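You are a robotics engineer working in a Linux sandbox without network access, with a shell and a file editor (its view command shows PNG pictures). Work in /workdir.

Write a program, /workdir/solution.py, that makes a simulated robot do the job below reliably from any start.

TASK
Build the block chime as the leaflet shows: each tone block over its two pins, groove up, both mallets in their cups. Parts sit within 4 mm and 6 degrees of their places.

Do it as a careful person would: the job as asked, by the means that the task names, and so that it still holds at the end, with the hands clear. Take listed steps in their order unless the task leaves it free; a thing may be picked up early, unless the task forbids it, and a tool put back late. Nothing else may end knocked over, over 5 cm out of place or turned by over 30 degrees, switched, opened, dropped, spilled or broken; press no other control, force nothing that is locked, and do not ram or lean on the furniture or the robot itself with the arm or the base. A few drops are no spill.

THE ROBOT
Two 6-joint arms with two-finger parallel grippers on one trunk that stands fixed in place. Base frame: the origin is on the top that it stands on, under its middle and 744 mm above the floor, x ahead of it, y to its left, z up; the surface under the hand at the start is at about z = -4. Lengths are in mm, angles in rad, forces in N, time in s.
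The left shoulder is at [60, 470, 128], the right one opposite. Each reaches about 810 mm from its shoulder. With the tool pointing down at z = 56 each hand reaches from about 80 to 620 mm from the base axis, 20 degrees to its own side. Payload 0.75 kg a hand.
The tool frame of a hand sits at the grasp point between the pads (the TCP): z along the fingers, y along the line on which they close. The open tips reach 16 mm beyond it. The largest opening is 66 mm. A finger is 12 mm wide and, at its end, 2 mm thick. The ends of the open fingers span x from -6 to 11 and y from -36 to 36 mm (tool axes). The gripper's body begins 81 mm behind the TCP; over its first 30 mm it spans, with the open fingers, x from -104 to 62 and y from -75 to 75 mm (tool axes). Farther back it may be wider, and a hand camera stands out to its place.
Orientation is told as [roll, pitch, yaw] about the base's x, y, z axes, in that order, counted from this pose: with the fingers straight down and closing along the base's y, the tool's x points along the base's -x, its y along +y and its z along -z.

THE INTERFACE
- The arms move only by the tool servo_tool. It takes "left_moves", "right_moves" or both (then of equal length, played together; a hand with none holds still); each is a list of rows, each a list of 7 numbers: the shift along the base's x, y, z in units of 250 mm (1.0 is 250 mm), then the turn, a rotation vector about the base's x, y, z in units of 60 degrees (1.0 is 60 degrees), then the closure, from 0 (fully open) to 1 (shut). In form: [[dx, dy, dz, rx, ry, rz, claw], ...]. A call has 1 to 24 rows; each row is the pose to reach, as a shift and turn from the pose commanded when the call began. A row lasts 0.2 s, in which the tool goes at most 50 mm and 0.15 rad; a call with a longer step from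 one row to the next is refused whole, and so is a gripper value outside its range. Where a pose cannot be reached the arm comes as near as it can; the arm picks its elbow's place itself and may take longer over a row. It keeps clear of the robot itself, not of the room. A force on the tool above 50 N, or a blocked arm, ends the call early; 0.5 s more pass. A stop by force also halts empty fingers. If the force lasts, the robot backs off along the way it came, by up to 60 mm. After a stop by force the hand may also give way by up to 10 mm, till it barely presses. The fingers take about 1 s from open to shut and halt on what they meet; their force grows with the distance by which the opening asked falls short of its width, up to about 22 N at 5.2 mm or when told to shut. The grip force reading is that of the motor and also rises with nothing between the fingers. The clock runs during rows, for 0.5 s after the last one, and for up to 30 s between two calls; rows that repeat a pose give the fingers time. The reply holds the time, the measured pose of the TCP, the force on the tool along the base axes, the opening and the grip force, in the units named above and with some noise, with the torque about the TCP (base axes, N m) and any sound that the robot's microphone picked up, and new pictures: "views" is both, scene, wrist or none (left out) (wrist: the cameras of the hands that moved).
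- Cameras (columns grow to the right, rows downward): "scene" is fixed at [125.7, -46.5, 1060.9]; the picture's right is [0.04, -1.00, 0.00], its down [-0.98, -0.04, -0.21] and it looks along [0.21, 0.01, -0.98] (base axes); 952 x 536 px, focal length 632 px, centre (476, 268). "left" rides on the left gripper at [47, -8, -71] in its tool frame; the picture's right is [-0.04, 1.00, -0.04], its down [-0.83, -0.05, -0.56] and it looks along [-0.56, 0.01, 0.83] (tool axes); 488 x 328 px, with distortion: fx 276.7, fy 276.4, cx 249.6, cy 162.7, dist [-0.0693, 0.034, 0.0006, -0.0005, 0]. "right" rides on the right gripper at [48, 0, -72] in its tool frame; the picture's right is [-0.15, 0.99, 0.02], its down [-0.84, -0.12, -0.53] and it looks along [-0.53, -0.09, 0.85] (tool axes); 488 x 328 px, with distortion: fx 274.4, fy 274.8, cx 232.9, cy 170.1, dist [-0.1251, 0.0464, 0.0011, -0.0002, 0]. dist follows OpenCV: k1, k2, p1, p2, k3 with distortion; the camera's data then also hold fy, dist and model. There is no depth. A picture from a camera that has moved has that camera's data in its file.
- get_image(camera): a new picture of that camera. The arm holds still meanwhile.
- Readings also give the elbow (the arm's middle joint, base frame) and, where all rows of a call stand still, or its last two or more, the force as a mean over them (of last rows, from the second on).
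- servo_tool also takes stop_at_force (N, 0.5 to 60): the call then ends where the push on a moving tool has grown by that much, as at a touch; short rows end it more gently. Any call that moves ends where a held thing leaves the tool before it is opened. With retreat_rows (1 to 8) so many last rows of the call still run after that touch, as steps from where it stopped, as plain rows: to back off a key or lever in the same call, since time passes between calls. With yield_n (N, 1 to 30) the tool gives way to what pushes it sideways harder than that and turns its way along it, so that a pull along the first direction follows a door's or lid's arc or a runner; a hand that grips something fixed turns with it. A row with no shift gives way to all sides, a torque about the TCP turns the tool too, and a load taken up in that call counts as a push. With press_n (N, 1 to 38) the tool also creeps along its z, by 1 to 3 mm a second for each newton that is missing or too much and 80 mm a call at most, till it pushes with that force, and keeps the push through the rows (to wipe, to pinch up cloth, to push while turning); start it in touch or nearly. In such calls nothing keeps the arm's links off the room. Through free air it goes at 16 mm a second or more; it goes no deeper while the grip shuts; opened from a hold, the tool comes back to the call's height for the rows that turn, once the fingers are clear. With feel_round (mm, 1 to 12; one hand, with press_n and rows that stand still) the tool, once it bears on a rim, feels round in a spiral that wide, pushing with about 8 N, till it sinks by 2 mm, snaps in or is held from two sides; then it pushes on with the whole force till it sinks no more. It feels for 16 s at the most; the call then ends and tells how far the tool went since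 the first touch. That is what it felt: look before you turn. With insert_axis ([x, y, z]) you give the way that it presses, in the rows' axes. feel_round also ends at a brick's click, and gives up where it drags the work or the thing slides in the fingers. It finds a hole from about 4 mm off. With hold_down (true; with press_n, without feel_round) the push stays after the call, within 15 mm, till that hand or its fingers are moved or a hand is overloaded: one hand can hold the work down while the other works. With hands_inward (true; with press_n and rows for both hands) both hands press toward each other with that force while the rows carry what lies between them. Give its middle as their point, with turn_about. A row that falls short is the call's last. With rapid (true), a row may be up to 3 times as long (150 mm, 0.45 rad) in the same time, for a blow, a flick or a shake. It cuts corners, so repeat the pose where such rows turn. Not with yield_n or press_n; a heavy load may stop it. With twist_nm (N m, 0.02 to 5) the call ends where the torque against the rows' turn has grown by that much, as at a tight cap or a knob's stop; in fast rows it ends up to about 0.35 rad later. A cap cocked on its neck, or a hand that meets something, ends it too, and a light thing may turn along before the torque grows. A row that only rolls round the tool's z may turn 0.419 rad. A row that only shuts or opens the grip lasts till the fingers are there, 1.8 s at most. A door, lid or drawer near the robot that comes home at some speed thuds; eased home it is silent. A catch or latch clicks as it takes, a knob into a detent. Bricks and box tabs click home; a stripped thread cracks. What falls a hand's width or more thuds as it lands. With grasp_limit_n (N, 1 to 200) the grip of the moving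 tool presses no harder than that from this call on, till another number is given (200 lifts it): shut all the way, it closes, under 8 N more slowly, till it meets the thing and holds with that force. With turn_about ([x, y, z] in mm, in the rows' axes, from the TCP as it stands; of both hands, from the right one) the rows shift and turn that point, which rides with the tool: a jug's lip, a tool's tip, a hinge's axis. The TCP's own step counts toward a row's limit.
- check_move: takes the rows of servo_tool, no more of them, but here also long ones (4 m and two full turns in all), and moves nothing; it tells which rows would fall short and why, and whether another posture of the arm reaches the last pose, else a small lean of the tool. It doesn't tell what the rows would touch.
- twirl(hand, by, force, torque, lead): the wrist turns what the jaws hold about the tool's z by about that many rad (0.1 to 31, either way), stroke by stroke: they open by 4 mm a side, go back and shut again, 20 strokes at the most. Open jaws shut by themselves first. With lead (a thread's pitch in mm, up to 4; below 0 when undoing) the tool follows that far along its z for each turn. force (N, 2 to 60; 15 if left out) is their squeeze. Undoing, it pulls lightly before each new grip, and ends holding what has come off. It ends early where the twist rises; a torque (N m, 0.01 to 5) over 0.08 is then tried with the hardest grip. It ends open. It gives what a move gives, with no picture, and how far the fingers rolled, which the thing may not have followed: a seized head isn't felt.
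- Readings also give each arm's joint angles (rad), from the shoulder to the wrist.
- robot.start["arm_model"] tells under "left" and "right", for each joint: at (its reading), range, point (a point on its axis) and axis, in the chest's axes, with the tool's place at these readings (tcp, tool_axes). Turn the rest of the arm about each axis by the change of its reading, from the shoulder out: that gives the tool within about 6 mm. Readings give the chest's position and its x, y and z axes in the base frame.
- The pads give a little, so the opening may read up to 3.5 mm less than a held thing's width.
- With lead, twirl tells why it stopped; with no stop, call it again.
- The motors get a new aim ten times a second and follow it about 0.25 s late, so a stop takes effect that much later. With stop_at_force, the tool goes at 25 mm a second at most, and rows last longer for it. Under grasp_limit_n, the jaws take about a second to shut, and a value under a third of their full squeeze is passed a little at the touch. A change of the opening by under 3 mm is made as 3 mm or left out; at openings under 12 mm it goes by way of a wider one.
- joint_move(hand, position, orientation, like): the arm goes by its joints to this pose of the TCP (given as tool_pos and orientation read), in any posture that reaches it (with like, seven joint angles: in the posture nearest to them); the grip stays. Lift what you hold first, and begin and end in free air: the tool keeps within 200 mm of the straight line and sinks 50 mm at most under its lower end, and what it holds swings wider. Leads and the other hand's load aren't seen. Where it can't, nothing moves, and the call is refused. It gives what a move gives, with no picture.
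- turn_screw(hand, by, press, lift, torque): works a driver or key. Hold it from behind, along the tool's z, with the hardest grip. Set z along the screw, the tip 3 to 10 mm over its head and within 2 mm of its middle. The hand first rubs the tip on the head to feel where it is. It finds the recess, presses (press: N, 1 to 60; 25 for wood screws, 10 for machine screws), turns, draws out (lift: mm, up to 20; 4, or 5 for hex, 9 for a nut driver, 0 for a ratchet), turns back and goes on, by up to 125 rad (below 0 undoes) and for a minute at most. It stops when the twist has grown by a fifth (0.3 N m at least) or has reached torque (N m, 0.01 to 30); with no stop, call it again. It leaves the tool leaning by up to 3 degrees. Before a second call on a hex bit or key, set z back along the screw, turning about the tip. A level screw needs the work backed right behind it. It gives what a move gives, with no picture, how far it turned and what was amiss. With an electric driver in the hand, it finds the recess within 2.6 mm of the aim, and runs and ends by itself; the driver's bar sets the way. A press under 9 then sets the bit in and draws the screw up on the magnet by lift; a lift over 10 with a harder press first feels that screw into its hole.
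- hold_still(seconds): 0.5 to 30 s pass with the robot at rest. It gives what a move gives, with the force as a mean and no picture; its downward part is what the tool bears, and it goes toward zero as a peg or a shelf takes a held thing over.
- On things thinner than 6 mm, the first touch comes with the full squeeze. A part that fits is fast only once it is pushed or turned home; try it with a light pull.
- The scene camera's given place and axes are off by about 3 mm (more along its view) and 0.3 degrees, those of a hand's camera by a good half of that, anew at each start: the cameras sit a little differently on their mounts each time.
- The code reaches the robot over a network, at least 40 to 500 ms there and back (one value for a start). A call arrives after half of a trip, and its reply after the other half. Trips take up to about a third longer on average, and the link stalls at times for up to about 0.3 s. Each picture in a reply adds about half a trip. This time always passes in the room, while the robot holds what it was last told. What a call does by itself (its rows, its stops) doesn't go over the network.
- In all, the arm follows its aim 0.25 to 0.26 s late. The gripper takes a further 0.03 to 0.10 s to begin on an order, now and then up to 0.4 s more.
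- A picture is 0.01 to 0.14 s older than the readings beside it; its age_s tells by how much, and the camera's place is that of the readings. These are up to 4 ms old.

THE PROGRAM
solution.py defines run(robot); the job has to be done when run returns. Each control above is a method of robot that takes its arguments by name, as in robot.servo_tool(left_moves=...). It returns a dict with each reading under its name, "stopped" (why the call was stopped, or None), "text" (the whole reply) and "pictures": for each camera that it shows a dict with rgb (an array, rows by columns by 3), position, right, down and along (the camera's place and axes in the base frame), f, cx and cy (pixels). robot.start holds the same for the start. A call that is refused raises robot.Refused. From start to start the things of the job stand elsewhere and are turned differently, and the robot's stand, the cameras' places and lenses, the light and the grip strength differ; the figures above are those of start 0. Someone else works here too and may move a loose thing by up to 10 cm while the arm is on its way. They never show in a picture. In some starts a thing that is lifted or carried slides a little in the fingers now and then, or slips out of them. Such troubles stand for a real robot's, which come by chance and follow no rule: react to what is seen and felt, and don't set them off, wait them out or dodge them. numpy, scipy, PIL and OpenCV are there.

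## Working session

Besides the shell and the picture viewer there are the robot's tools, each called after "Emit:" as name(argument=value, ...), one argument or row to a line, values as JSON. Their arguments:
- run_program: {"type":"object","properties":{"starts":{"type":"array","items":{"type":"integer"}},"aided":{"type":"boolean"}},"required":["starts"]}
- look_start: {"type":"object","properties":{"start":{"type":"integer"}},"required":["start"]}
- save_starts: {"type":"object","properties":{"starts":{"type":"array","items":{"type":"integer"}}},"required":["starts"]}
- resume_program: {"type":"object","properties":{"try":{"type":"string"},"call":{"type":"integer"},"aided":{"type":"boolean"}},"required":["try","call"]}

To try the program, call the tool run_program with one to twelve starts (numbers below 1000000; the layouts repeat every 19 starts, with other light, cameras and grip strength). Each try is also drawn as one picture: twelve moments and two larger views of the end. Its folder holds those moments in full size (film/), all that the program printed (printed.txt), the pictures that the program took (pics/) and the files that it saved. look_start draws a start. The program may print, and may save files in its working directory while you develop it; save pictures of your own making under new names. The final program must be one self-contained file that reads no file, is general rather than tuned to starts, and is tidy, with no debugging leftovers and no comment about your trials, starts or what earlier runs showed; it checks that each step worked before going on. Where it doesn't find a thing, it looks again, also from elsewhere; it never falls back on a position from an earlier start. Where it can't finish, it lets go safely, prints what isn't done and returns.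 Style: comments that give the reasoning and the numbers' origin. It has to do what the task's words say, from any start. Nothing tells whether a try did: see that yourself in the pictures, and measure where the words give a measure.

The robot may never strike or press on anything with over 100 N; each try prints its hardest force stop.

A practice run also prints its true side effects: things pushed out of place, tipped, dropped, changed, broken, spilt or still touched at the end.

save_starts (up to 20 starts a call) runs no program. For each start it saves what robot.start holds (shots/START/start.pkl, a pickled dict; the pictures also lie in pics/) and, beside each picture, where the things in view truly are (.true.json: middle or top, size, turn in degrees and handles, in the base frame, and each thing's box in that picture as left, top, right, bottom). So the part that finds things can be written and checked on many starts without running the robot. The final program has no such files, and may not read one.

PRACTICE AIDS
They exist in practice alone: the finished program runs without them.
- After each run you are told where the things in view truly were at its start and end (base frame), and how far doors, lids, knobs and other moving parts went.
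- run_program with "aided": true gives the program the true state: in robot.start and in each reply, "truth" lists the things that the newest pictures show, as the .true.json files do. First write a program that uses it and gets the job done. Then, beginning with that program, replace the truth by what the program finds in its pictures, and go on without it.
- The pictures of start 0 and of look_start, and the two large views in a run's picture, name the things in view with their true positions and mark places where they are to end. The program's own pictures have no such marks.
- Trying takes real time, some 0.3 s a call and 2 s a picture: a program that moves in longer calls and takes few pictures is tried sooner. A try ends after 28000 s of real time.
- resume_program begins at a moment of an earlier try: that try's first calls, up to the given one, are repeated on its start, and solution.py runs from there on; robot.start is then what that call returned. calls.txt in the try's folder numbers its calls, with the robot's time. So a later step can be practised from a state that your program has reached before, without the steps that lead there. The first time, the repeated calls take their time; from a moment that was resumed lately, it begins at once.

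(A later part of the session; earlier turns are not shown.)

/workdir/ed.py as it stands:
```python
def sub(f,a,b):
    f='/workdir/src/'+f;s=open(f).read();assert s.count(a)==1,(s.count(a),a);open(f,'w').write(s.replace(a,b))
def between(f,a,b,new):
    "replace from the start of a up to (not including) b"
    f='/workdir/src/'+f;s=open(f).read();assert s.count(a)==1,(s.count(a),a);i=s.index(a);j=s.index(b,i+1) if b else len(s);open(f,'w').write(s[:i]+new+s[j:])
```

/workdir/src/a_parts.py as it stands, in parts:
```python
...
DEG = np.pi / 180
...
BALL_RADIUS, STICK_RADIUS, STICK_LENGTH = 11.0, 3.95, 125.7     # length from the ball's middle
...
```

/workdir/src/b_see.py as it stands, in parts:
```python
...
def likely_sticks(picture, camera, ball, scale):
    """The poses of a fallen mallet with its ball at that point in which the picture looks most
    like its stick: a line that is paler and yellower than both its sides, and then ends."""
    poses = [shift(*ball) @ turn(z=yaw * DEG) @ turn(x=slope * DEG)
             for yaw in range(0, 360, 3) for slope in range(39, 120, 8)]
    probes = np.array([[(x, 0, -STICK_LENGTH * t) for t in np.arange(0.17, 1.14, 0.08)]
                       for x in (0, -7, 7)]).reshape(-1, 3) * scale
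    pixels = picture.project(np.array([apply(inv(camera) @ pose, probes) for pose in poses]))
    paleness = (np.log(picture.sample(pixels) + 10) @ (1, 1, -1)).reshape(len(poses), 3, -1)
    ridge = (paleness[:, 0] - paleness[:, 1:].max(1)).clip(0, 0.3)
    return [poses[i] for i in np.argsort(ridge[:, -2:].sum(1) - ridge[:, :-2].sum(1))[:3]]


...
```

```bash
cd /workdir && sed -n 1,370p src/d_job.py
```

```text
# ----------------------------------------------------------------------------- the job

CRUISE = 200.0      # height of an empty hand on long ways: over the mallets (155 mm at most)
CARRY = 75.0        # height of a carried part's foot: just over the pins of the built chime

MOST_STEPS = 30     # ten parts, and room for setbacks

Plan = namedtuple("Plan", "cost arm part grasp width opening goal")
NO_PLAN = Plan(np.inf, *[None] * 6)


class Builder:
    def __init__(self, robot):
        self.robot, self.world = robot, World()
        self.arms = [Arm(robot, side, self.world) for side in ("right", "left")]
        self.robot_boxes = [(shift(z=40), np.array([55, 55, 40])),      # the mast and its foot
                            (shift(z=300), np.array([30, 30, 300]))]
        self.robot_boxes += [(shift(*arm.shoulder[:2], 80), np.array([50, 50, 80]))
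                             for arm in self.arms]
        self.leaflets = []
        self.doubted = set()        # parts whose place no hand's picture bears out just now
        self.disturbed = set()      # parts that may have come to lie in any way
        self.snags = []             # places where a finger met something unforeseen

    # ---- where things belong

    def point(self, part, x, y, z):
        return apply(self.world.value[part], np.array([x, y, z]) * self.world.scale)

    def seats(self, part):
        """The poses in which such a part is in place."""
        if isinstance(part, Rail):
            return [spanning(*[self.point(BASE, *c, BOARD_TOP) for c in pair]) for pair in DOWELS]
        if isinstance(part, Mallet):
            return [shift(*self.point(BASE, *c, BOARD_TOP + STICK_LENGTH)) for c in CUPS]
        # The rails have play on their dowels, so a block goes by where their pins really are.
        pins = [self.point(rail, *c, FELT_TOP) for rail in RAILS for c in PINS
                if rail in self.world.known]
        ends = [self.point(BASE, 40 * part.index - 115, y, BOARD_TOP + FELT_TOP)
                for y in part.feet[:, 0]]
        return [spanning(*[next((pin for pin in pins if norm(pin - end) < 5), end) for end in ends])]

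    def sits_in(self, part, seat):
        """Whether the part was last seen there, well within the task's 4 mm and 6 degrees."""
        if part not in self.world.known:
            return False
        pose, feet = self.world.value[part], part.feet * self.world.scale
        if isinstance(part, Mallet):    # a ball that stays over the cup has its stick in it
            miss = offset(pose, seat)
            return norm(miss[:2]) < 11 and abs(miss[2]) < 5
        miss = min(norm(apply(pose, feet) - apply(seat, feet[::way]), axis=1).max()
                   for way in (1, -1))
        return miss < 3 and pose[2, 2] > np.cos(6 * DEG)

    def chime(self):
        """The base and the parts that sit in their places on it."""
        if BASE not in self.world.known:
            return []
        return [BASE] + [part for part in PARTS[1:]
                         if any(self.sits_in(part, seat) for seat in self.seats(part))]

    def open_places(self):
        """The places still to fill, in the leaflet's order: the parts that would do, and the
        number of the seat.  Of two like seats the far one comes first, to work back from it."""
        places, chime = [], self.chime()
        for group in [RAILS] + [[block] for block in BLOCKS] + [MALLETS]:
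            seats = self.seats(group[0])
            for i in np.argsort([-norm(seat[:3, 3] - self.arms[0].shoulder) for seat in seats]):
                if not any(self.sits_in(part, seats[i]) for part in group):
                    places.append(([part for part in group if part not in chime], i))
        return places

    # ---- moving about

    def boxes(self, parts):
        scale = self.world.scale
        return [(self.world.value[part] @ shift(*np.multiply(middle, scale)),
                 np.multiply(half, scale)) for part in parts for middle, half in part.boxes]

    def obstacles(self, but=None):
        others = [part for part in self.world.known if part is not but]
        return self.robot_boxes + self.leaflets + self.boxes(others)

    def hull(self, arm):
        """Points on the hand and on what it holds, in the tool's frame."""
        points = [GRIPPER, *finger_points(max(arm.gap, arm.opening))]
        if arm.part:
            points += [apply(arm.hold, skin(*box) * self.world.scale) for box in arm.part.boxes]
        return np.vstack(points)

    def ways(self, arm, goal):
        """Paths to a pose: first the lowest and shortest that keep well clear of everything
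        known, then the tighter ones."""
        start, hull, boxes = arm.pose(), self.hull(arm), self.obstacles(arm.part)
        ends = [(pose[:3, 3], clearance(apply(pose, hull), boxes)) for pose in (start, goal)]

        def spare_room(path):
            # 12 mm are wanted, or less close to an end that is itself in a tight spot.
            return min(clearance(apply(pose, hull), boxes)
                       - min([12] + [room - 1 + 0.05 * norm(pose[:2, 3] - at[:2]) for at, room in ends])
                       for pose in path)

        def routes():
            floor = max(start[2, 3], goal[2, 3])
            if norm(offset(goal, start)[:2]) < 120:
                yield [goal]
            else:
                hanging = goal[2, 3] - apply(goal, hull)[:, 2].min()
                floor = max(floor, CARRY + hanging if arm.part else CRUISE)
            for rise, detour in itertools.product((0, 25, 60, 100, 150), (0, -50, 50, -100, 100)):
                up, over = (arm.drawn_in(shift(z=floor + rise - pose[2, 3]) @ pose, 0.45)
                            for pose in (start, goal))
                crossing = arm.swing(up, over)
                middle = [shift(x=detour) @ crossing[len(crossing) // 2]] if detour else []
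                yield [up, *middle, over, goal]

        tight = []
        for corners in routes():
            path = []
            for a, b in zip([start] + corners, corners):    # a pause keeps each corner square
                path += [arm.drawn_in(pose) for pose in arm.swing(a, b) + [b]]
            room = spare_room(path)
            DBG.routes[id(path)] = 'room', room, 'ends', ends[0][1], ends[1][1], len(corners), corners[0][2, 3]  #DBG
            if room >= 0:
                yield path
            else:
                tight.append((round(-room), path))
        yield from (path for _, path in sorted(tight, key=lambda entry: entry[0]))

    def travel(self, arm, *goals):
        """Go to the first of these poses that the arm can get to."""
        for goal in goals:
            for path in itertools.islice(self.ways(arm, goal), 3):
                if arm.allows(path):
                    DBG.log('  travel', arm.side, DBG.P(goal @ DOWN), *DBG.routes[id(path)])  #DBG
                    return arm.follow(path)
        raise Setback(f"the {arm.side} arm found no way")

    def stand_off(self, arm, pose, back, up):
        """Go above and behind a tool pose, from where the camera sees what is at that pose."""
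        hull, boxes = self.hull(arm), self.obstacles(arm.part)
        behind = pose[:2, 0] / norm(pose[:2, 0])
        options = [arm.drawn_in(shift(*behind * distance, up + rise) @ pose, 0.45)
                   for rise in (0, 30, 60, 100) for distance in dict.fromkeys([back, back / 2, 0])]
        self.travel(arm, *sorted(options, key=lambda option: (
            not arm.reaches(option), -clearance(apply(option, hull), boxes, 14))))

    def park(self, arm):
        """High up on the arm's own side, out of the other arm's way and the scene camera's."""
        spot = shift(330, 500, 280) if arm.side == "left" else shift(280, -680, 280) @ turn(z=-0.7)
        if norm(offset(spot @ DOWN, arm.pose())[:3]) > 30:
            arm.spread_fingers()
            self.travel(arm, spot @ DOWN)

    def make_way_for(self, arm):
        self.park(self.arms[1 - self.arms.index(arm)])

    # ---- looking

    def look(self, arm):
        """Take a picture with a hand and learn from it, also how its load sits in the fingers.
        Gives the picture and the parts that it bears out."""
        world, picture = self.world, arm.picture()
        world.shake()
        DBG.snap(self)  #DBG
        if arm.part:
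            self.find_in_hand(arm, picture)
        chime = [part for part in self.chime() if part is not arm.part]
        sightings = world.observe(picture, chime)
        if arm.part:
            DBG.old = arm.hold  #DBG
            arm.hold = (world.value[arm.side, "mount"] @ inv(world.camera(picture))
                        @ world.value[arm.part])
        DBG.look(self, arm, picture, sightings)  #DBG
        seen = {part for part, sighting in sightings.items() if sighting.confirmed}
        # Far, slanting views are too poor to cast doubt on anything.
        near = {part: sighting for part, sighting in sightings.items()
                if norm(offset(world.value[part], world.camera(picture))[:3]) < 420}
        self.doubted |= {part for part, sighting in near.items() if sighting.refuted}
        if sum(0.4 * near[part].count - near[part].hits for part in chime if part in near) > 2:
            self.doubted.add(BASE)
        self.doubted -= seen
        if BLOCKS[0] in chime:      # the rails are in shadow then, but the blocks vouch for them
            self.doubted -= set(RAILS)
        return picture, seen

    def find_in_hand(self, arm, picture):
        """The pads fix the load sideways, but it may slide or swivel between them, and a bar
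        that is held askew may turn flat to them."""
        world, part, tool = self.world, arm.part, arm.pose()
        sigma = spread((3, 1, 3), 2 if part in MALLETS else (0.5 + 30 * abs(arm.hold[1, 2]), 2, 1))
        slides = itertools.product((0, -12, 12), (0, 8), np.array([0, -8, 8, -18, 18]) * DEG)
        for x, z, swivel in sorted(slides, key=np.count_nonzero):
            world.suppose(picture, part, tool @ shift(x, 0, z) @ turn(y=swivel) @ arm.hold,
                          sigma, tool)
            sighting = world.match(picture, [part])[2][part]
            if sighting.confirmed and sighting.share > 0.6:
                return
            DBG.log('   in hand?', x, z, swivel, DBG.S(sighting))  #DBG
        world.suppose(picture, part, tool @ arm.hold, sigma, tool)
        raise Setback(f"the {part.name} is not seen in the fingers")

    def scene(self):
        return Picture("scene", self.robot.get_image(camera="scene")["pictures"]["scene"])

    def overview(self):
        """A scene picture, with the empty hands out of the way."""
        for arm in self.arms:
            if not arm.part:
                self.park(arm)
        return self.scene()

    def missing(self, parts):
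        return [part for part in parts if part in self.doubted or part not in self.world.known]

    def guesses(self, picture, part):
        """Where the picture may show a part: near its last place, or wherever it looks like it."""
        world = self.world
        if part in world.known and picture.camera != "scene":
            yield world.value[part], spread((6, 6, 3), 2)
        yield from likely_poses(picture, world.camera(picture), part, world.scale,
                                part in self.disturbed)

    def seek(self, picture, parts):
        """Search a picture for those of the parts that are missing.  Gives leads, each a part
        and a spot: what the picture shows only in part, or only from the distant scene camera."""
        world, chime, leads = self.world, self.chime(), []
        accounted_for = set(world.known) - self.doubted

        def search(part, guesses, along=()):
            group = [part, *along]
            taken = self.boxes(accounted_for.difference(group))
            found, spots = world.search(picture, part, guesses, taken, along)
            leads.extend((BASE if along else part, spot) for spot in spots)
            if found:
                accounted_for.update(group)
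                self.doubted.difference_update(group)
                if picture.camera == "scene":
                    self.doubted.update(group)
                    world.loosen_together(group, 2, 1)

        if BASE in self.missing(parts) and len(chime) > 1:
            # The board is partly covered, so go by the bar that was put on last.
            top = [part for part in chime if part not in MALLETS][-1]
            places = likely_places(picture, world.camera(picture), top,
                                   shift(z=world.value[top][2, 3]), world.scale)
            search(top, [(pose @ turn(z=way), spread(4, 3))
                         for pose in [world.value[top]] + places for way in (0, np.pi)],
                   [part for part in chime if part is not top])
        for part in self.missing(parts):
            search(part, self.guesses(picture, part))
        return leads

    def gaze(self, arm, spot, yaw=0.0, lean=(0.0, 0.0)):
        """Look at a spot of the table.  The yaw counts from the arm's direction; a spot near
        the shoulder is looked at more from the side."""
        self.make_way_for(arm)
        arm.spread_fingers()
        for more in (0, 1, -1, 2, -2):
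            view = (shift(*spot[:2]) @ turn(z=bearing(spot[:2] - arm.shoulder[:2]) + yaw + more)
                    @ shift(-80) @ turn(*lean) @ shift(z=215) @ DOWN)
            if norm(view[:2, 3] - arm.shoulder[:2]) > 170 and abs(yaw + more) < 2.2:
                break
        self.stand_off(arm, view, 0, 0)
        return self.look(arm)[0]

    def calibrate(self, arm, part):
        """Views of one part from several sides show how far the arm's readings are off."""
        if not arm.calibrated:
            for yaw, lean in [(0, (0, 0)), (-1.1, (0.3, 0)), (0, (0, -0.3)), (1.1, (-0.3, 0))]:
                self.seek(self.gaze(arm, self.world.value[part][:2, 3], yaw, lean), [part])
            arm.calibrated = True

    def survey(self, parts):
        """Find those of the parts that are missing: where they were last seen, with the scene
        camera, and at last with the hands' cameras all over the table."""
        world, visited = self.world, []

        def look_round(spot, wanted, yaw=0.0):
            arm = self.arms[int(norm(spot - self.arms[0].shoulder[:2]) > 700 and spot[1] > 0)]
            if not self.missing([BASE]):
                self.calibrate(arm, BASE)
            return self.seek(self.gaze(arm, spot, yaw), wanted)

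        def follow_up(leads):
            while leads:
                part, spot = leads.pop()
                visits = sum(other is part and norm(spot - at) < 50 for other, at in visited)
                if self.missing([part]) and visits < 2:
                    visited.append((part, spot))
                    leads += look_round(spot, [part], 1.2 * visits)

        follow_up([(part, world.value[part][:2, 3]) for part in 2 * parts[::-1]
                   if part in self.doubted])
        for part in self.doubted - set(self.chime()):
            world.forget(part)
        if self.missing(parts):
            follow_up(2 * self.seek(self.overview(), parts)[::-1])
        for y, x in itertools.product((-300, -470, -130, 40, 210), (330, 500, 170)):
            if self.missing(parts):
                follow_up(look_round(np.array([x, y]), parts))
            if self.missing(parts):     # the arm may have hidden it from the scene camera before
                follow_up(self.seek(self.scene(), parts))

    # ---- planning

    def grasps(self, part, up):
        """Ways to take a part whose frame has the vertical `up`: the cost, and the tool's pose
        in that frame.  Leaning and rolling add reach, and like a grip off the middle they get
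        round tall neighbours."""
        if part in MALLETS:
            # At these leans the camera sees the stick's end, on one side of the ball or the other.
            if up[2] > 0.9:
                for yaw, lean, roll in itertools.product(range(0, 360, 30), (8, 0),
                                                         (0, -15, 15, -30, 30)):
                    yield ((8 - lean + abs(roll)) / 8,
                           turn(z=yaw * DEG) @ turn(x=roll * DEG) @ turn(y=lean * DEG)
                           @ DOWN @ shift(-1, 0, -4 - abs(roll) / 8))
            else:       # a ball that lies on the table is taken with the fingertips
                for lean, roll in itertools.product((60, 52, 70), (0, -12, 12)):
                    yield ((abs(lean - 60) + abs(roll)) / 8, turn(z=bearing(up) + roll * DEG)
                           @ turn(y=lean * DEG) @ DOWN @ shift(-1, 0, -10))
            return
        half = part.half * self.world.scale
        face = 90 * round(np.arctan2(-up[1], up[2]) / (90 * DEG))
        # Leaning far forward, the camera would lose sight of a block's far hole.  A rail is
        # taken midway between two pins.
        leans, places = (0, -10, 10, -18, 18, 25), (0, -0.34, 0.34, -0.68, 0.68)
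        if part in BLOCKS:
            leans, places = (0, -10, 8, -18, -26, -36), places + (-0.88, 0.88)
        for way, lean, along, roll in itertools.product((0, np.pi), leans, places,
                                                        (0, -8, 8, -16, 16)):
            tips = 4 + abs(lean) / 10 + abs(roll) / 5       # their height over the bar's underside
            yield (abs(lean) / 8 + 10 * abs(along) + abs(roll) / 2,
                   shift(z=half[2]) @ turn(x=(face + roll) * DEG) @ turn(z=way)
                   @ shift(along * half[0], 0, tips - half[2])
                   @ turn(y=lean * DEG) @ DOWN @ shift(z=-FINGERTIP))

    def awkwardness(self, arm, tool, gap, lift, boxes):
        """The cost of working at a tool pose; infinite where the hand cannot."""
        raised = shift(z=lift) @ tool
        if not (arm.reaches(tool) and arm.reaches(raised)):
            return np.inf
        fingers, gripper = apply(tool, finger_points(gap)), apply(tool, GRIPPER)
        body = min(clearance(np.vstack([gripper, *fingers[4:]]), boxes, 15), gripper[:, 2].min())
        tips = min(clearance(np.vstack(fingers[:4]), boxes, 3), fingers[..., 2].min())
        joints = arm.reading_for(raised)
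        return (np.inf if body < 3 else (15 - body) / 2 + 2 * (3 - tips)
                + 8 * max(0, 0.55 - joints[2]) + 0.2 * abs(joints[5])
                + sum(8 for snag in self.snags if norm(snag - tool[:3, 3]) < 15))

    def crowding(self, arm, tool):
        """The further cost of a tool pose close to the robot's own body, which only the robot
        can judge: none with 5 mm to spare, infinite if it would not go there."""
        cost = 0
        for box in self.robot_boxes:
            if clearance(apply(tool, GRIPPER), [box], 70) < 70:
                towards = offset(box[0], tool)[:2]
                if not arm.can_descend_to(tool):
                    return np.inf
                if not arm.can_descend_to(shift(*5 * towards / norm(towards)) @ tool):
                    cost = 8
        return cost

    def plan(self, arms, part, pose, goal):
        """The cheapest Plan for taking a part from a pose to a goal; NO_PLAN if there is none."""
        scale, boxes = self.world.scale, self.obstacles(part)
        width = 2 * scale * part.half[1 if abs(pose[2, 2]) > abs(pose[2, 1]) else 2]
        lift = part.depth * scale + 10
        goals = [goal @ turn(z=angle * DEG) for angle in range(0, 360, 20 if part in MALLETS else 180)]
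```

```bash
cd /workdir && sed -n 371,730p src/d_job.py; cat src/z_dbg.py
```

```text
        best = NO_PLAN
        for (cost, grasp), arm in itertools.product(
                sorted(self.grasps(part, pose[2, :3]), key=lambda entry: entry[0]), arms):
            if cost >= best.cost:
                break
            tool = pose @ grasp
            cost, opening = min((cost + tight + self.awkwardness(arm, tool, gap, lift, boxes), gap)
                                for gap, tight in ((width + 14, 0), (width + 7, 1)))
            if cost >= best.cost:
                continue
            costs = [cost + self.awkwardness(arm, g @ grasp, width + 7, lift, boxes) for g in goals]
            cost = min(costs) + (min(costs) < best.cost and self.crowding(arm, tool))
            if cost < best.cost:
                best = Plan(cost, arm, part, grasp, width, opening, goals[np.argmin(costs)])
        return best

    def free_spots(self, part, arms, beside=0):
        """The best poses on bare table where these arms all reach a part, with so much more
        room on its -y side."""
        picture = self.overview()
        view, shown, corner = picture.top_view(self.world.camera(picture), 0)
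        view = cv2.GaussianBlur(view, (0, 0), 1)
        odd = view - np.median(view[shown], axis=0)
        rough = cv2.morphologyEx(view, cv2.MORPH_GRADIENT, np.ones((3, 3))).max(2) > 0.12
        cluttered = rough | ~shown | (abs(odd).max(2) > 0.45)
        room = skin((0, -beside / 2, 10), (max(part.half[0], 70) + 20, 40 + beside / 2, 1), 6)
        boxes, spots = self.obstacles(part), []
        for x, y, yaw in itertools.product(range(120, 440, 20), range(-360, 200, 20),
                                           range(12 if beside else 6)):
            stretch = sum(max(0, abs(norm((x, y) - arm.shoulder[:2]) - 400) - 130) for arm in arms)
            if stretch < 90:
                pose = shift(x, y) @ turn(z=yaw * np.pi / 6)
                points = apply(pose, room)
                cells = ((points[:, :2] - corner) / CELL).astype(int)
                column, row = cells.clip(0, np.array(shown.shape[::-1]) - 1).T
                spots.append((300 * cluttered[row, column].mean() + stretch / 3
                              + max(0, 220 - norm((x, y))) / 5 - clearance(points, boxes, 20), pose))
        return [pose for _, pose in sorted(spots, key=lambda spot: spot[0])[:16]]

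    # ---- handling

    def settle(self, arm, goal, probes, tolerance):
        """Repeat a short move till these points of the tool's frame are where they should be."""
        for _ in range(6):
            miss = apply(goal, probes) - apply(arm.pose(), probes)
            if norm(miss[:, :2], axis=1).max() < tolerance and abs(miss[:, 2]).max() < 1.5:
                return True
            arm.move(goal)
        if abs(miss).max() > 6:
            raise Setback(f"the {arm.side} hand does not get where it is sent")
        return False

    def pick(self, arm, part, goal):
        """Take hold of a part and lift it.  Gives the goal, turned to suit the grasp."""
        world = self.world
        self.make_way_for(arm)
        self.calibrate(arm, part)

        # It may be moved while the hand is on its way: look from afar, then from close by.
        for _ in range(4):
            plan = self.plan([arm], part, world.value[part], goal)
            if self.missing([part]) or not plan.arm:
                raise Setback(f"the {part.name} is not where the {arm.side} hand can take it")
            grasp = plan.grasp
            DBG.log('PICK', part.name, arm.side, DBG.P(world.value[part]), 'cost', plan[0], 'grasp', DBG.P(grasp @ DOWN), 'open', plan.opening)  #DBG
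            arm.spread_fingers()
            self.stand_off(arm, world.value[part] @ grasp, 50, 40 if part in MALLETS else 120)
            if part in self.look(arm)[1]:
                arm.opening = plan.opening
                self.travel(arm, withdrawn(world.value[part] @ grasp, 32))
                if part in self.look(arm)[1]:
                    break
            self.doubted.add(part)
            self.survey([part])
            self.make_way_for(arm)
        else:
            raise Setback(f"the {part.name} is not seen clearly enough to take it")

        tool = world.value[part] @ grasp
        self.settle(arm, withdrawn(tool, 20), [(-30, 0, FINGERTIP), (30, 0, FINGERTIP)], 1.2)
        self.disturbed.add(part)
        for height in (7, 0):
            if arm.move(withdrawn(tool, height), touching=True)[2] < -4.5:
                self.snags.append(tool[:3, 3])
                raise Setback(f"a finger met something beside the {part.name}")
        arm.grip(0)
        if not arm.grips(plan.width):
            raise Setback(f"the fingers did not close on the {part.name}")
        arm.part, arm.source, arm.width = part, world.value[part], plan.width
        arm.hold = inv(arm.pose()) @ arm.source
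        DBG.log('  gap', arm.gap, plan.width)  #DBG
        arm.move(shift(z=part.depth * world.scale + 10) @ tool)
        if part not in MALLETS:     # a stick's end cannot be told from its dark holder
            self.look(arm)
        return plan.goal

    def release(self, arm):
        """Open just enough not to push a neighbour, and rise clear."""
        part, tool = arm.part, arm.pose()
        arm.part = None
        sideways = 6 if part in MALLETS else 1.5        # a mallet comes to lean in its cup
        self.world.loosen(part, spread((sideways, sideways, 2), 1))
        self.world.value[part] = tool @ arm.hold
        arm.grip(arm.gap + 8)
        arm.follow([arm.drawn_in(withdrawn(tool, height)) for height in (8, 16, 28, 45)])

    def check(self, arm, part, tool):
        """Look at a part that was let go at this tool pose."""
        arm.spread_fingers()
        self.doubted.add(part)
        if tool[2, 2] > -np.cos(33 * DEG):
            tool = levelled(tool)
        for back, up in ((20, 60), (70, 60)) if part in MALLETS else ((50, 110), (-10, 90)):
            self.stand_off(arm, tool, back, up)
            self.look(arm)

    def lay_down(self, arm, spot):
        """Set the held bar down in that pose."""
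        part = arm.part
        self.travel(arm, shift(z=40) @ spot @ inv(arm.hold))
        with suppress(Setback):     # unseen, it goes down as it last sat in the fingers
            self.look(arm)
        tool = spot @ inv(arm.hold)
        tool = shift(z=max(0, 2 - apply(tool, GRIPPER)[:, 2].min())) @ tool
        self.settle(arm, shift(z=20) @ tool, [(0, 0, 0)], 1.5)
        for height in (12, 5, -0.5):
            if arm.move(shift(z=height) @ tool, touching=True)[2] < -5:
                break       # it rests on something
        self.release(arm)
        self.check(arm, part, tool)

    def lay_mallet_down(self, arm, spots):
        """Set the stick's end on the table aslant, and lead the ball down in an arc about it;
        the ball turns between the pads."""
        length, boxes = STICK_LENGTH * self.world.scale, self.obstacles(arm.part)
        grasp = turn(y=-30 * DEG) @ DOWN @ shift(*-arm.hold[:3, 3])
        arc = [shift(length * (0.5 - np.sin(slant)), 0, length * np.cos(slant) + 3) @ grasp
               for slant in np.linspace(np.arccos((grasp @ arm.hold)[2, 2]), 84 * DEG, 16)]
        spot = min(spots, key=lambda at: self.awkwardness(arm, at @ arc[-1], 30, 130, boxes) // 4)
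        self.travel(arm, shift(z=25) @ spot @ arc[0])
        arm.follow([spot @ pose for pose in arc], touching=True)
        self.doubted.add(arm.part)
        self.world.forget(arm.part)
        self.release(arm)

    def put_aside(self, arm):
        """Free a hand: its load goes back to where it lay, or else to a bare spot."""
        part, boxes = arm.part, self.obstacles(arm.part)
        bulk = apply(arm.source, np.vstack([skin(*box) for box in part.boxes]) * self.world.scale)
        if part not in MALLETS and bulk[:, 2].mean() < 20 and clearance(bulk, boxes) > 4:
            return self.lay_down(arm, arm.source)
        spots = [spot @ turn(z=way) for spot in self.free_spots(part, [arm]) for way in (0, np.pi)]
        if part in MALLETS:
            return self.lay_mallet_down(arm, spots)
        lie = (turn(z=-bearing(arm.source[:, 0]))
               @ shift(*-arm.source[:2, 3], -bulk[:, 2].min()) @ arm.source)
        self.lay_down(arm, min(spots, key=lambda spot: self.awkwardness(
            arm, spot @ lie @ inv(arm.hold), arm.gap + 8, 30, boxes) // 4) @ lie)

    def turn_over(self, part):
        """Roll a fallen bar by a quarter turn.  The gripper would meet the table beyond 50
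        degrees of roll; with the grasp rolled 16 degrees the other way, the bar is set on its
        edge 27 degrees short of flat, and tips the rest of the way by itself."""
        pose, spots = self.world.value[part], self.free_spots(part, self.arms, beside=80)
        face = 90 if pose[2, 2] < -0.7 else 0
        for short, spot in itertools.product((27, 43), spots):
            goal = spot @ resting(part, -face - short, self.world.scale)
            plan = self.plan(self.arms, part, pose, goal)
            if plan.arm:
                DBG.log('TURN', part.name, DBG.P(goal), plan.cost)  #DBG
                return self.lay_down(plan.arm, self.pick(plan.arm, part, goal))
        raise Setback(f"no hand can turn the {part.name} over")

    def fit(self, arm, number, planned):
        """Lower the held part into its seat, and let go once it is seen to be in."""
        world, part = self.world, arm.part
        depth, feet = part.depth * world.scale, part.feet * world.scale

        def seat():
            pose = self.seats(part)[number]
            angle = offset(planned, pose)[5]
            return pose @ turn(z=angle if part in MALLETS else np.pi * round(angle / np.pi))

        def tool(height):
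            return shift(z=height) @ seat() @ inv(arm.hold)

        def look():
            """Where the part's feet are, counted from their seats."""
            self.look(arm)
            miss = apply(world.value[part], feet) - apply(seat(), feet)
            DBG.log('   feet', (miss - (0, 0, depth)).ravel())  #DBG
            return miss

        # The base may be moved while the hand is on its way.
        back, up = (-15, 30) if part in MALLETS else (0.85 * part.half[0], 55)
        for sure in (False, True):
            self.make_way_for(arm)
            self.stand_off(arm, tool(depth), back, up)
            look()
            if sure or BASE not in self.doubted:
                self.travel(arm, tool(depth + 14))
                look()
            if sure or BASE not in self.doubted:
                break
            self.survey([BASE])
            if self.missing([BASE]) or np.isinf(
                    self.awkwardness(arm, tool(0), arm.gap + 8, depth, self.obstacles(part))):
                raise Setback("the base has been moved")

        # Should it not go in where it seems right, try a millimetre to each side.
        for aside in [(0, 0)] + list(itertools.product((0, 1.2, -1.2), repeat=2)):
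            trial = shift(*seat()[:2, :2] @ aside)
            for _ in range(3):
                settled = self.settle(arm, trial @ tool(depth + 3), apply(arm.hold, feet),
                                      0.8 if part in MALLETS else 0.55)
                # So close to the cup, a stick's end would be mistaken for the bore's rim.
                if (settled if part in MALLETS
                        else norm(look()[:, :2] - trial[:2, 3], axis=1).max() < 0.8):
                    break
            # The arm gives way by 1 mm for 4 N, so this presses gently if it finds no hole.
            for heights in [(1, -1, -3, -6), (-8, -9.5)]:
                arm.follow([trial @ tool(depth + height) for height in heights], touching=True)
                DBG.log('  probe F', arm.force)  #DBG
                self.jostle(part)
                miss = look()
                entered = miss[:, 2].max() < depth - 3 and abs(miss[:, :2]).max() < 6
                if entered or miss[:, 2].max() > depth - 0.5:
                    break
            height = miss[:, 2].min()
            if entered:
                height = depth - 12 - arm.move(tool(depth - 12), touching=True)[2]
                if height < depth - 7.5:
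                    break
            DBG.log('MISSED', part.name, entered)  #DBG
            arm.move(shift(z=14 + depth - height) @ arm.pose())
            look()
        else:
            raise Setback(f"the {part.name} does not go in")
        for height in np.arange(0, height - 1, 8)[::-1]:
            if arm.move(tool(height), touching=True)[2] < -4:
                break
        self.jostle(part)
        let_go = arm.pose()
        self.release(arm)
        self.check(arm, part, let_go)
        DBG.log('PLACED', part.name, DBG.P(world.value[part]), (apply(world.value[part], feet) - apply(seat(), feet)).ravel(), self.sits_in(part, seat()))  #DBG
        if self.missing([part]) or not self.sits_in(part, seat()):
            raise Setback(f"the {part.name} is not seen in its place")

    def jostle(self, part):
        """After a touch the base may have slid, and what sits on it have shifted in its play."""
        chime = [other for other in self.chime() if other is not part]
        self.world.loosen_together(chime, 0.7, 0.2)
        for other in chime[1:]:
            self.world.loosen(other, spread((0.3, 0.3, 0.05), (0.1, 0.02, 0.15)))

    def install(self, parts, number):
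        """Bring one of these parts to that seat, by way of the table if no one grasp will do."""
        world = self.world
        parts = [part for part in parts if part in self.disturbed] or parts     # may be in the way
        for part in parts:
            if part not in MALLETS and world.value[part][2, 2] < abs(world.value[part][2, 1]):
                return self.turn_over(part)
        goal = self.seats(parts[0])[number]
        plan = min((self.plan(self.arms, part, world.value[part], goal) for part in parts),
                   key=lambda plan: plan.cost)
        part = plan.part or parts[0]
        if plan.cost > 6 and part not in MALLETS:
            for spot in self.free_spots(part, self.arms):
                onward = self.plan(self.arms, part, spot, goal)
                if onward.cost < plan.cost - 2:
                    first = self.plan(self.arms, part, world.value[part], spot)
                    if first.arm:
                        DBG.log('RELAY', part.name, DBG.P(spot), plan.cost, first.cost, onward.cost)  #DBG
                        self.lay_down(first.arm, self.pick(first.arm, part, spot))
                        plan = onward
                        break
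        if not plan.arm:
            raise Setback(f"no hand can bring the {part.name} to its place")
        self.fit(plan.arm, number, self.pick(plan.arm, part, goal))

    def back_off(self):
        """After a setback, open the empty hands and raise both."""
        for arm in self.arms:
            if arm.part and not arm.grips(arm.width):    # it fell, from about here
                self.world.value[arm.part] = arm.pose() @ arm.hold
                self.world.forget(arm.part)
                self.doubted.add(arm.part)
                arm.part = None
            with suppress(Setback):
                if not arm.part:
                    arm.grip(max(arm.opening, arm.gap + 8))
                if arm.pose()[2, 3] < CRUISE:
                    arm.move(arm.drawn_in(shift(z=50) @ arm.pose()))

    def get_bearings(self):
        """Find the leaflets and the base.  The base gives the kit's scale, without which
        the blocks cannot be told apart by their lengths."""
        picture = self.overview()
        self.leaflets = find_leaflets(picture, self.world.camera(picture))
        self.survey([BASE])
        if self.missing([BASE]):
            raise Setback("the base was not found")
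        self.calibrate(self.arms[0], BASE)

    def advance(self):
        """Fill the next open place.  False once a last look finds none."""
        for arm in self.arms:
            if arm.part:
                self.put_aside(arm)
        if not self.arms[0].calibrated:
            self.get_bearings()
        self.survey(PARTS)
        if self.missing([BASE]):
            raise Setback("the base was not found")
        if not self.open_places():
            for yaw in (-0.7, 0.7):
                self.gaze(self.arms[0], self.world.value[BASE][:2, 3], yaw)
            self.survey(PARTS)
        parts, number = (self.open_places() + [([], None)])[0]
        self.disturbed.update(self.missing(PARTS))
        for part in self.missing(self.chime() + parts):
            raise Setback(f"the {part.name} was not found")
        if parts:
            self.install(parts, number)
        return bool(parts)

    def build(self):
        setbacks = []
        for _ in range(MOST_STEPS):
            try:
                if not self.advance():
                    break
            except (Setback, self.robot.Refused) as why:
                DBG.log('SETBACK', why)  #DBG
                setbacks.append(str(why))
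                self.back_off()
                if setbacks.count(str(why)) == 5:       # this trouble will not go away
                    break
        for arm in sorted(self.arms, key=lambda arm: not arm.part):
            with suppress(Setback, self.robot.Refused):
                if arm.part:
                    self.put_aside(arm)
                self.park(arm)
        undone = [part.name for part in PARTS if part not in self.chime() or self.missing([part])]
        if undone:
            print(f"Not done: {', '.join(undone)}.  Last trouble: {(['none'] + setbacks)[-1]}.")
        else:
            print("The chime is built.")


def run(robot):
    Builder(robot).build()


# ==== development only ====
import pickle, time, traceback
class DBG:
    ncc = {}; routes = {}; verbose = False; lines = []; edges = None; hook = None; ncall = 0
    @staticmethod
    def log(*a):
        with np.printoptions(precision=2, suppress=True, linewidth=200):
            s = f'[{DBG.ncall}] ' + ' '.join(f'{x:.2f}' if isinstance(x, (float, np.floating)) else str(x) for x in a)
        DBG.lines.append(s)
        if DBG.verbose: print(s)
    @staticmethod
    def P(T): return f'({T[0,3]:.1f},{T[1,3]:.1f},{T[2,3]:.1f} y{bearing(T[:3,0])/DEG:.1f} t{np.arccos(np.clip(T[2,2],-1,1))/DEG:.1f})'
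    @staticmethod
    def S(s): return f'{s.hits}/{s.count}' + ('' if s.fits else '!') + ('' if min([1]+s.shares) > .7 else str([round(float(x),2) for x in s.shares]))
    @staticmethod
    def cand(part, pose, value, s):
        DBG.log('   cand', part.name, DBG.ncc.get(pose.tobytes(), 0.), DBG.P(value[part]), 's', round(value['scale'][0], 3).__str__(), DBG.S(s))
    moves = []
    @staticmethod
    def look(b, arm, pic, sg):
        w = b.world
        s = ' '.join(f"{p.name.replace('first ','1').replace('second ','2')[:3]}:{DBG.S(x)}" for p, x in sg.items() if x.count)
        if arm and arm.part: DBG.log('  look', s, 'hold', DBG.P(DOWN @ arm.hold), 'd', offset(arm.hold, DBG.old) / spread(1, 1))
        else: DBG.log('  look', pic.camera, s, f's {w.scale:.4f}', *([w.value[arm.side, 'joints'] / DEG] if arm else []))
        DBG.snap(b)
    snaps = {}
    @staticmethod
    def snap(b):
        w = b.world; N = lambda k: getattr(k, 'name', k)
        DBG.snaps[DBG.ncall] = dict(value={N(k): v.copy() for k, v in w.value.items()}, rows={N(k): v for k, v in w.rows.items()}, cov=w.cov.copy(),
            known=[p.name for p in w.known], doubted=[p.name for p in b.doubted], disturbed=[p.name for p in b.disturbed], leaflets=b.leaflets,
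            arms=[dict(reading=a.reading, gap=a.gap, opening=a.opening, part=N(a.part), hold=a.hold, command=a.command, source=a.source, width=a.width, play=a.play, heading=a.heading, calibrated=a.calibrated) for a in b.arms])
    @staticmethod
    def restore(b, sn):
        w = b.world; P = {p.name: p for p in PARTS}; K = lambda k: P.get(k, k)
        w.value = {K(k): v.copy() for k, v in sn['value'].items()}; w.rows = {K(k): v for k, v in sn['rows'].items()}; w.cov = sn['cov'].copy(); w.known = [P[k] for k in sn['known']]
        b.doubted = {P[k] for k in sn['doubted']}; b.leaflets = sn['leaflets']; b.disturbed = {P[k] for k in sn.get('disturbed', [])}
        for a, d in zip(b.arms, sn['arms']): a.__dict__.update(d); a.part = P.get(a.part); a.width = a.width or a.gap + 2; b.disturbed |= {a.part} - {None}

class Recorder:
    def __init__(s, robot): s.robot = robot; s.start = robot.start; s.Refused = robot.Refused; s.calls = []
    def __getattr__(s, name):
        def call(**kw):
            DBG.ncall += 1
            try: r = getattr(s.robot, name)(**kw)
            except s.Refused as e: s.calls.append((name, kw, str(e))); raise
            s.calls.append((name, kw, r)); return r
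        return call
_run = run
def run(robot):
    rec = Recorder(robot); t0 = time.time()
    try:
        if 'RESUME' in globals():
            import base64, zlib
            rec.start, sn, DBG.ncall = pickle.loads(zlib.decompress(base64.b64decode(RESUME))); rec.calls = [('old', {}, '')] * DBG.ncall
            b = Builder(rec); DBG.restore(b, sn); globals().get('script', Builder.build)(b)
        else: _run(rec)
    except Exception: DBG.log('CRASH', traceback.format_exc()[-700:])
    DBG.log('END calls', DBG.ncall, 'pics', sum(c[0] == 'get_image' for c in rec.calls), 'real s', time.time() - t0, 'cpu', time.process_time())
    open('log.txt', 'w').write('\n'.join(DBG.lines) + '\n')
    def pack(r):
        if not isinstance(r, dict) or not r.get('pictures'): return r
        return dict(r, pictures={k: dict(p, rgb=cv2.imencode('.png', p['rgb'])[1]) for k, p in r['pictures'].items()})
    pickle.dump((rec.start, [(n, k, pack(r)) for n, k, r in rec.calls], DBG.moves, DBG.snaps), open('rec.pkl', 'wb'))
    print(DBG.lines[-1])
```

```bash
cd /workdir && export OMP_NUM_THREADS=1 && cat t_seek.py && python - <<'E'
from ed import *
sub('src/b_see.py', '''             for yaw in range(0, 360, 3) for slope in range(39, 120, 8)]
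''', '''             for yaw in range(0, 360, 3) for slope in range(55, 120, 8)
             if STICK_LENGTH * scale * np.cos(slope * DEG) < ball[2] + 5]      # above the table
''')
E
V=1 python t_seek.py 017:101 1ma 553 556 017:103 2ma 491 522 541 2>&1 | cut -c1-170 | tail -60
```

```text
"t_seek.py RUN:START part calls...: search recorded pictures for a part with the present code"
import sys,os,replay,dev,time
from dev import *
from viz import overlay;from mont import mont
ims=[];tags=[]
for a in sys.argv[1:]:
    if ':' in a: run=a;continue
    if not a.isdigit(): p=[q for q in PARTS if q.name.replace('first ','1').replace('second ','2').startswith(a)][0];continue
    b,pic=replay.state(run,int(a));w=b.world;w.forget(p);b.disturbed.add(p);DBG.lines=[];t0=time.time();leads=b.seek(pic,[p])
    if os.environ.get('V'): print('\n'.join(DBG.lines))
    sg=w.match(pic,list(w.known))[2]
    print(run,a,p.name,(DBG.P(w.value[p]),DBG.S(sg[p])) if p in w.known else 'NOT FOUND',np.round([l[1] for l in leads]).tolist(),len(DBG.lines),f'{time.time()-t0:.0f}s')
    if p in w.known: w.match(pic,[p])
    ims.append(overlay(pic,DBG.edges if p in w.known else None,1.3*(1 if pic.camera!='scene' else .512)));tags.append(run+' '+a)
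mont(ims,min(3,len(ims)),'v/m1.png',1,tags)
[0]    cand first mallet 0.00 (533.4,-182.0,10.2 y98.9 t47.0) s 0.929 27/40
[0]    cand first mallet 0.00 (408.8,-256.2,10.2 y-54.0 t71.0) s 0.929 0/0!
[0]    cand first mallet 0.00 (408.6,-255.9,10.2 y-70.0 t102.4) s 0.929 6/32!
[0]    cand first mallet 0.00 (408.8,-256.2,10.2 y-57.0 t79.0) s 0.929 0/7!
[0]    cand first mallet 0.00 (531.1,-189.5,19.6 y89.9 t39.1) s 0.929 23/41
[0]    cand first mallet 0.00 (532.0,-186.3,15.5 y136.9 t107.7) s 0.929 40/62
[0]    cand first mallet 0.00 (532.2,-185.6,14.7 y142.9 t116.5) s 0.929 38/61
[0]    cand first mallet 0.00 (524.5,-214.4,50.4 y140.7 t117.0) s 0.929 24/59!
[0]    cand first mallet 0.00 (524.5,-215.2,51.3 y143.2 t120.1) s 0.929 24/61!
[0]    cand first mallet 0.00 (522.6,-219.2,56.9 y90.0 t38.9) s 0.929 17/43!
017:101 556 first mallet ('(533.3,-181.9,10.2 y89.8 t39.2)', '28/42') [[533.0, -182.0]] 17 2s
[0]    cand second mallet 0.59 (228.5,-238.0,122.7 y0.0 t0.0) s 0.939 0/20!
[0]    cand second mallet 0.57 (60.9,-258.0,122.7 y-0.0 t0.0) s 0.939 4/28!
[0]    cand second mallet 0.57 (170.3,-334.2,122.7 y0.0 t0.0) s 0.939 3/16!
[0]    cand second mallet 0.45 (150.3,31.2,122.6 y-0.0 t0.0) s 0.939 4/20!
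[0]    cand second mallet 0.44 (-23.6,-252.9,122.7 y-0.0 t0.0) s 0.939 2/25!
[0]    cand second mallet 0.00 (57.4,-205.6,10.3 y-91.2 t85.6) s 0.939 44/68
[0]    cand second mallet 0.00 (57.2,-205.5,10.3 y-73.4 t55.0) s 0.939 60/75
[0]    cand second mallet 0.00 (57.4,-205.5,10.3 y-95.7 t95.1) s 0.939 41/64
[0]    cand second mallet 0.00 (58.0,-212.9,26.0 y-87.9 t79.0) s 0.939 34/67
[0]    cand second mallet 0.00 (57.9,-211.1,22.0 y-94.2 t92.1) s 0.939 33/65
[0]    cand second mallet 0.00 (57.5,-206.9,13.1 y-90.4 t84.0) s 0.939 44/68
[0]    cand second mallet 0.00 (195.6,226.3,29.4 y165.0 t118.9) s 0.939 14/41!
[0]    cand second mallet 0.00 (196.2,229.0,28.1 y167.4 t118.3) s 0.939 17/39!
[0]    cand second mallet 0.00 (195.6,227.6,28.0 y165.6 t111.2) s 0.939 12/39!
[0]    cand second mallet 0.00 (279.0,215.1,31.0 y-174.1 t115.5) s 0.939 7/30!
[0]    cand second mallet 0.00 (279.0,215.0,31.0 y-171.1 t115.4) s 0.939 6/29!
[0]    cand second mallet 0.00 (278.0,216.3,30.6 y-165.1 t114.6) s 0.939 4/26!
[0]    cand second mallet 0.00 (58.8,-226.7,55.3 y-83.7 t69.9) s 0.939 37/74
[0]    cand second mallet 0.00 (59.0,-229.0,60.3 y-87.6 t78.2) s 0.939 28/68!
[0]    cand second mallet 0.00 (59.0,-228.9,59.8 y-81.9 t68.7) s 0.939 36/75
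017:103 491 second mallet ('(57.2,-205.5,10.3 y-73.4 t55.0)', '59/75') [[57.0, -205.0]] 20 2s
[0]    cand second mallet 0.62 (233.7,-241.6,122.7 y0.0 t0.0) s 0.939 2/18!
[0]    cand second mallet 0.59 (170.3,-335.8,122.7 y0.0 t0.0) s 0.939 3/19!
[0]    cand second mallet 0.59 (60.6,-266.9,122.7 y-0.0 t0.0) s 0.939 4/27!
[0]    cand second mallet 0.50 (152.0,34.9,122.6 y0.0 t0.0) s 0.939 6/17!
[0]    cand second mallet 0.43 (-21.9,-259.0,122.7 y-0.0 t0.0) s 0.939 2/28!
[0]    cand second mallet 0.00 (64.0,-213.2,10.3 y-86.8 t86.1) s 0.939 44/69
[0]    cand second mallet 0.00 (64.0,-213.3,10.3 y-83.1 t78.5) s 0.939 46/74
[0]    cand second mallet 0.00 (64.2,-213.3,10.3 y-94.3 t102.6) s 0.939 42/64
[0]    cand second mallet 0.00 (64.6,-221.9,29.4 y-82.8 t78.5) s 0.939 37/72
[0]    cand second mallet 0.00 (64.6,-220.5,26.4 y-90.6 t94.7) s 0.939 33/65
[0]    cand second mallet 0.00 (64.1,-212.6,9.2 y-87.0 t86.4) s 0.939 43/68
[0]    cand second mallet 0.00 (253.9,226.6,28.4 y-132.4 t105.7) s 0.939 9/26!
[0]    cand second mallet 0.00 (254.6,228.0,29.1 y-18.0 t95.0) s 0.939 10/16
[0]    cand second mallet 0.00 (254.0,228.8,28.7 y171.1 t113.3) s 0.939 21/31
[0]    cand second mallet 0.00 (65.1,-236.3,61.7 y-78.4 t69.1) s 0.939 39/74
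[0]    cand second mallet 0.00 (64.9,-234.8,58.5 y-80.0 t70.0) s 0.939 39/75
[0]    cand second mallet 0.00 (65.1,-237.1,63.4 y-72.5 t59.7) s 0.939 30/75!
017:103 522 second mallet ('(64.0,-213.2,10.3 y-86.8 t86.1)', '45/69') [[64.0, -213.0]] 17 2s
[0]    cand second mallet 0.66 (67.6,-269.9,122.7 y-0.0 t0.0) s 0.939 5/28!
[0]    cand second mallet 0.63 (236.5,-246.8,122.6 y0.0 t0.0) s 0.939 3/17!
[0]    cand second mallet 0.58 (166.9,-339.9,122.7 y-0.0 t0.0) s 0.939 1/26!
[0]    cand second mallet 0.56 (152.3,34.0,122.6 y0.0 t0.0) s 0.939 6/16!
[0]    cand second mallet 0.53 (-16.2,-258.8,122.7 y0.0 t0.0) s 0.939 0/24!
[0]    cand second mallet 0.00 (65.8,-219.8,10.3 y-73.5 t77.9) s 0.939 52/68
[0]    cand second mallet 0.00 (66.2,-220.0,10.3 y-77.0 t86.1) s 0.939 40/62
[0]    cand second mallet 0.00 (66.2,-220.0,10.3 y-80.3 t94.0) s 0.939 37/58
[0]    cand second mallet 0.00 (65.8,-216.3,2.8 y-74.2 t78.3) s 0.939 61/68
017:103 541 second mallet ('(65.8,-216.3,2.8 y-74.2 t78.3)', '62/69') [[66.0, -216.0]] 9 1sTraceback (most recent call last):
  File "<stdin>", line 2, in <module>
  File "/workdir/ed.py", line 2, in sub
    f='/workdir/src/'+f;s=open(f).read();assert s.count(a)==1,(s.count(a),a);open(f,'w').write(s.replace(a,b))
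                          ~~~~^^^
FileNotFoundError: [Errno 2] No such file or directory: '/workdir/src/src/b_see.py'
```

```bash
cd /workdir && export OMP_NUM_THREADS=1 && cat dev.py | head -5; python - <<'E'
from ed import *
sub('b_see.py', '''             for yaw in range(0, 360, 3) for slope in range(39, 120, 8)]
''', '''             for yaw in range(0, 360, 2) for slope in range(55, 120, 8)
             if STICK_LENGTH * scale * np.cos(slope * DEG) < ball[2] + 5]      # above the table
''')
E
python build.py dev; python t_seek.py 017:101 1ma 553 556 017:103 2ma 491 522 541 2>&1 | cut -c1-170 | tail
```

```text
"""Build the block chime: two rails on the base's dowels, six tone blocks over the rails'
pins from the longest to the shortest, then the two mallets into their cups.

A hole catches its pin only within about 2 mm, while the arms' readings are several
millimetres and degrees off.  So every picture is matched, edge by edge, against a model of
017:101 553 first mallet ('(533.0,-181.7,10.2 y138.7 t109.8)', '49/57') [[533.0, -182.0]] 7 1s
017:101 556 first mallet ('(533.4,-182.0,10.2 y137.2 t109.5)', '38/60') [[533.0, -182.0]] 17 3s
017:103 491 second mallet ('(57.3,-205.5,10.3 y-91.3 t85.7)', '43/67') [[57.0, -205.0]] 20 3s
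017:103 522 second mallet ('(64.1,-213.2,10.3 y-86.7 t86.0)', '44/69') [[64.0, -213.0]] 17 2s
017:103 541 second mallet ('(65.8,-216.0,1.9 y-73.5 t77.0)', '63/74') [[66.0, -216.0]] 9 1s
```

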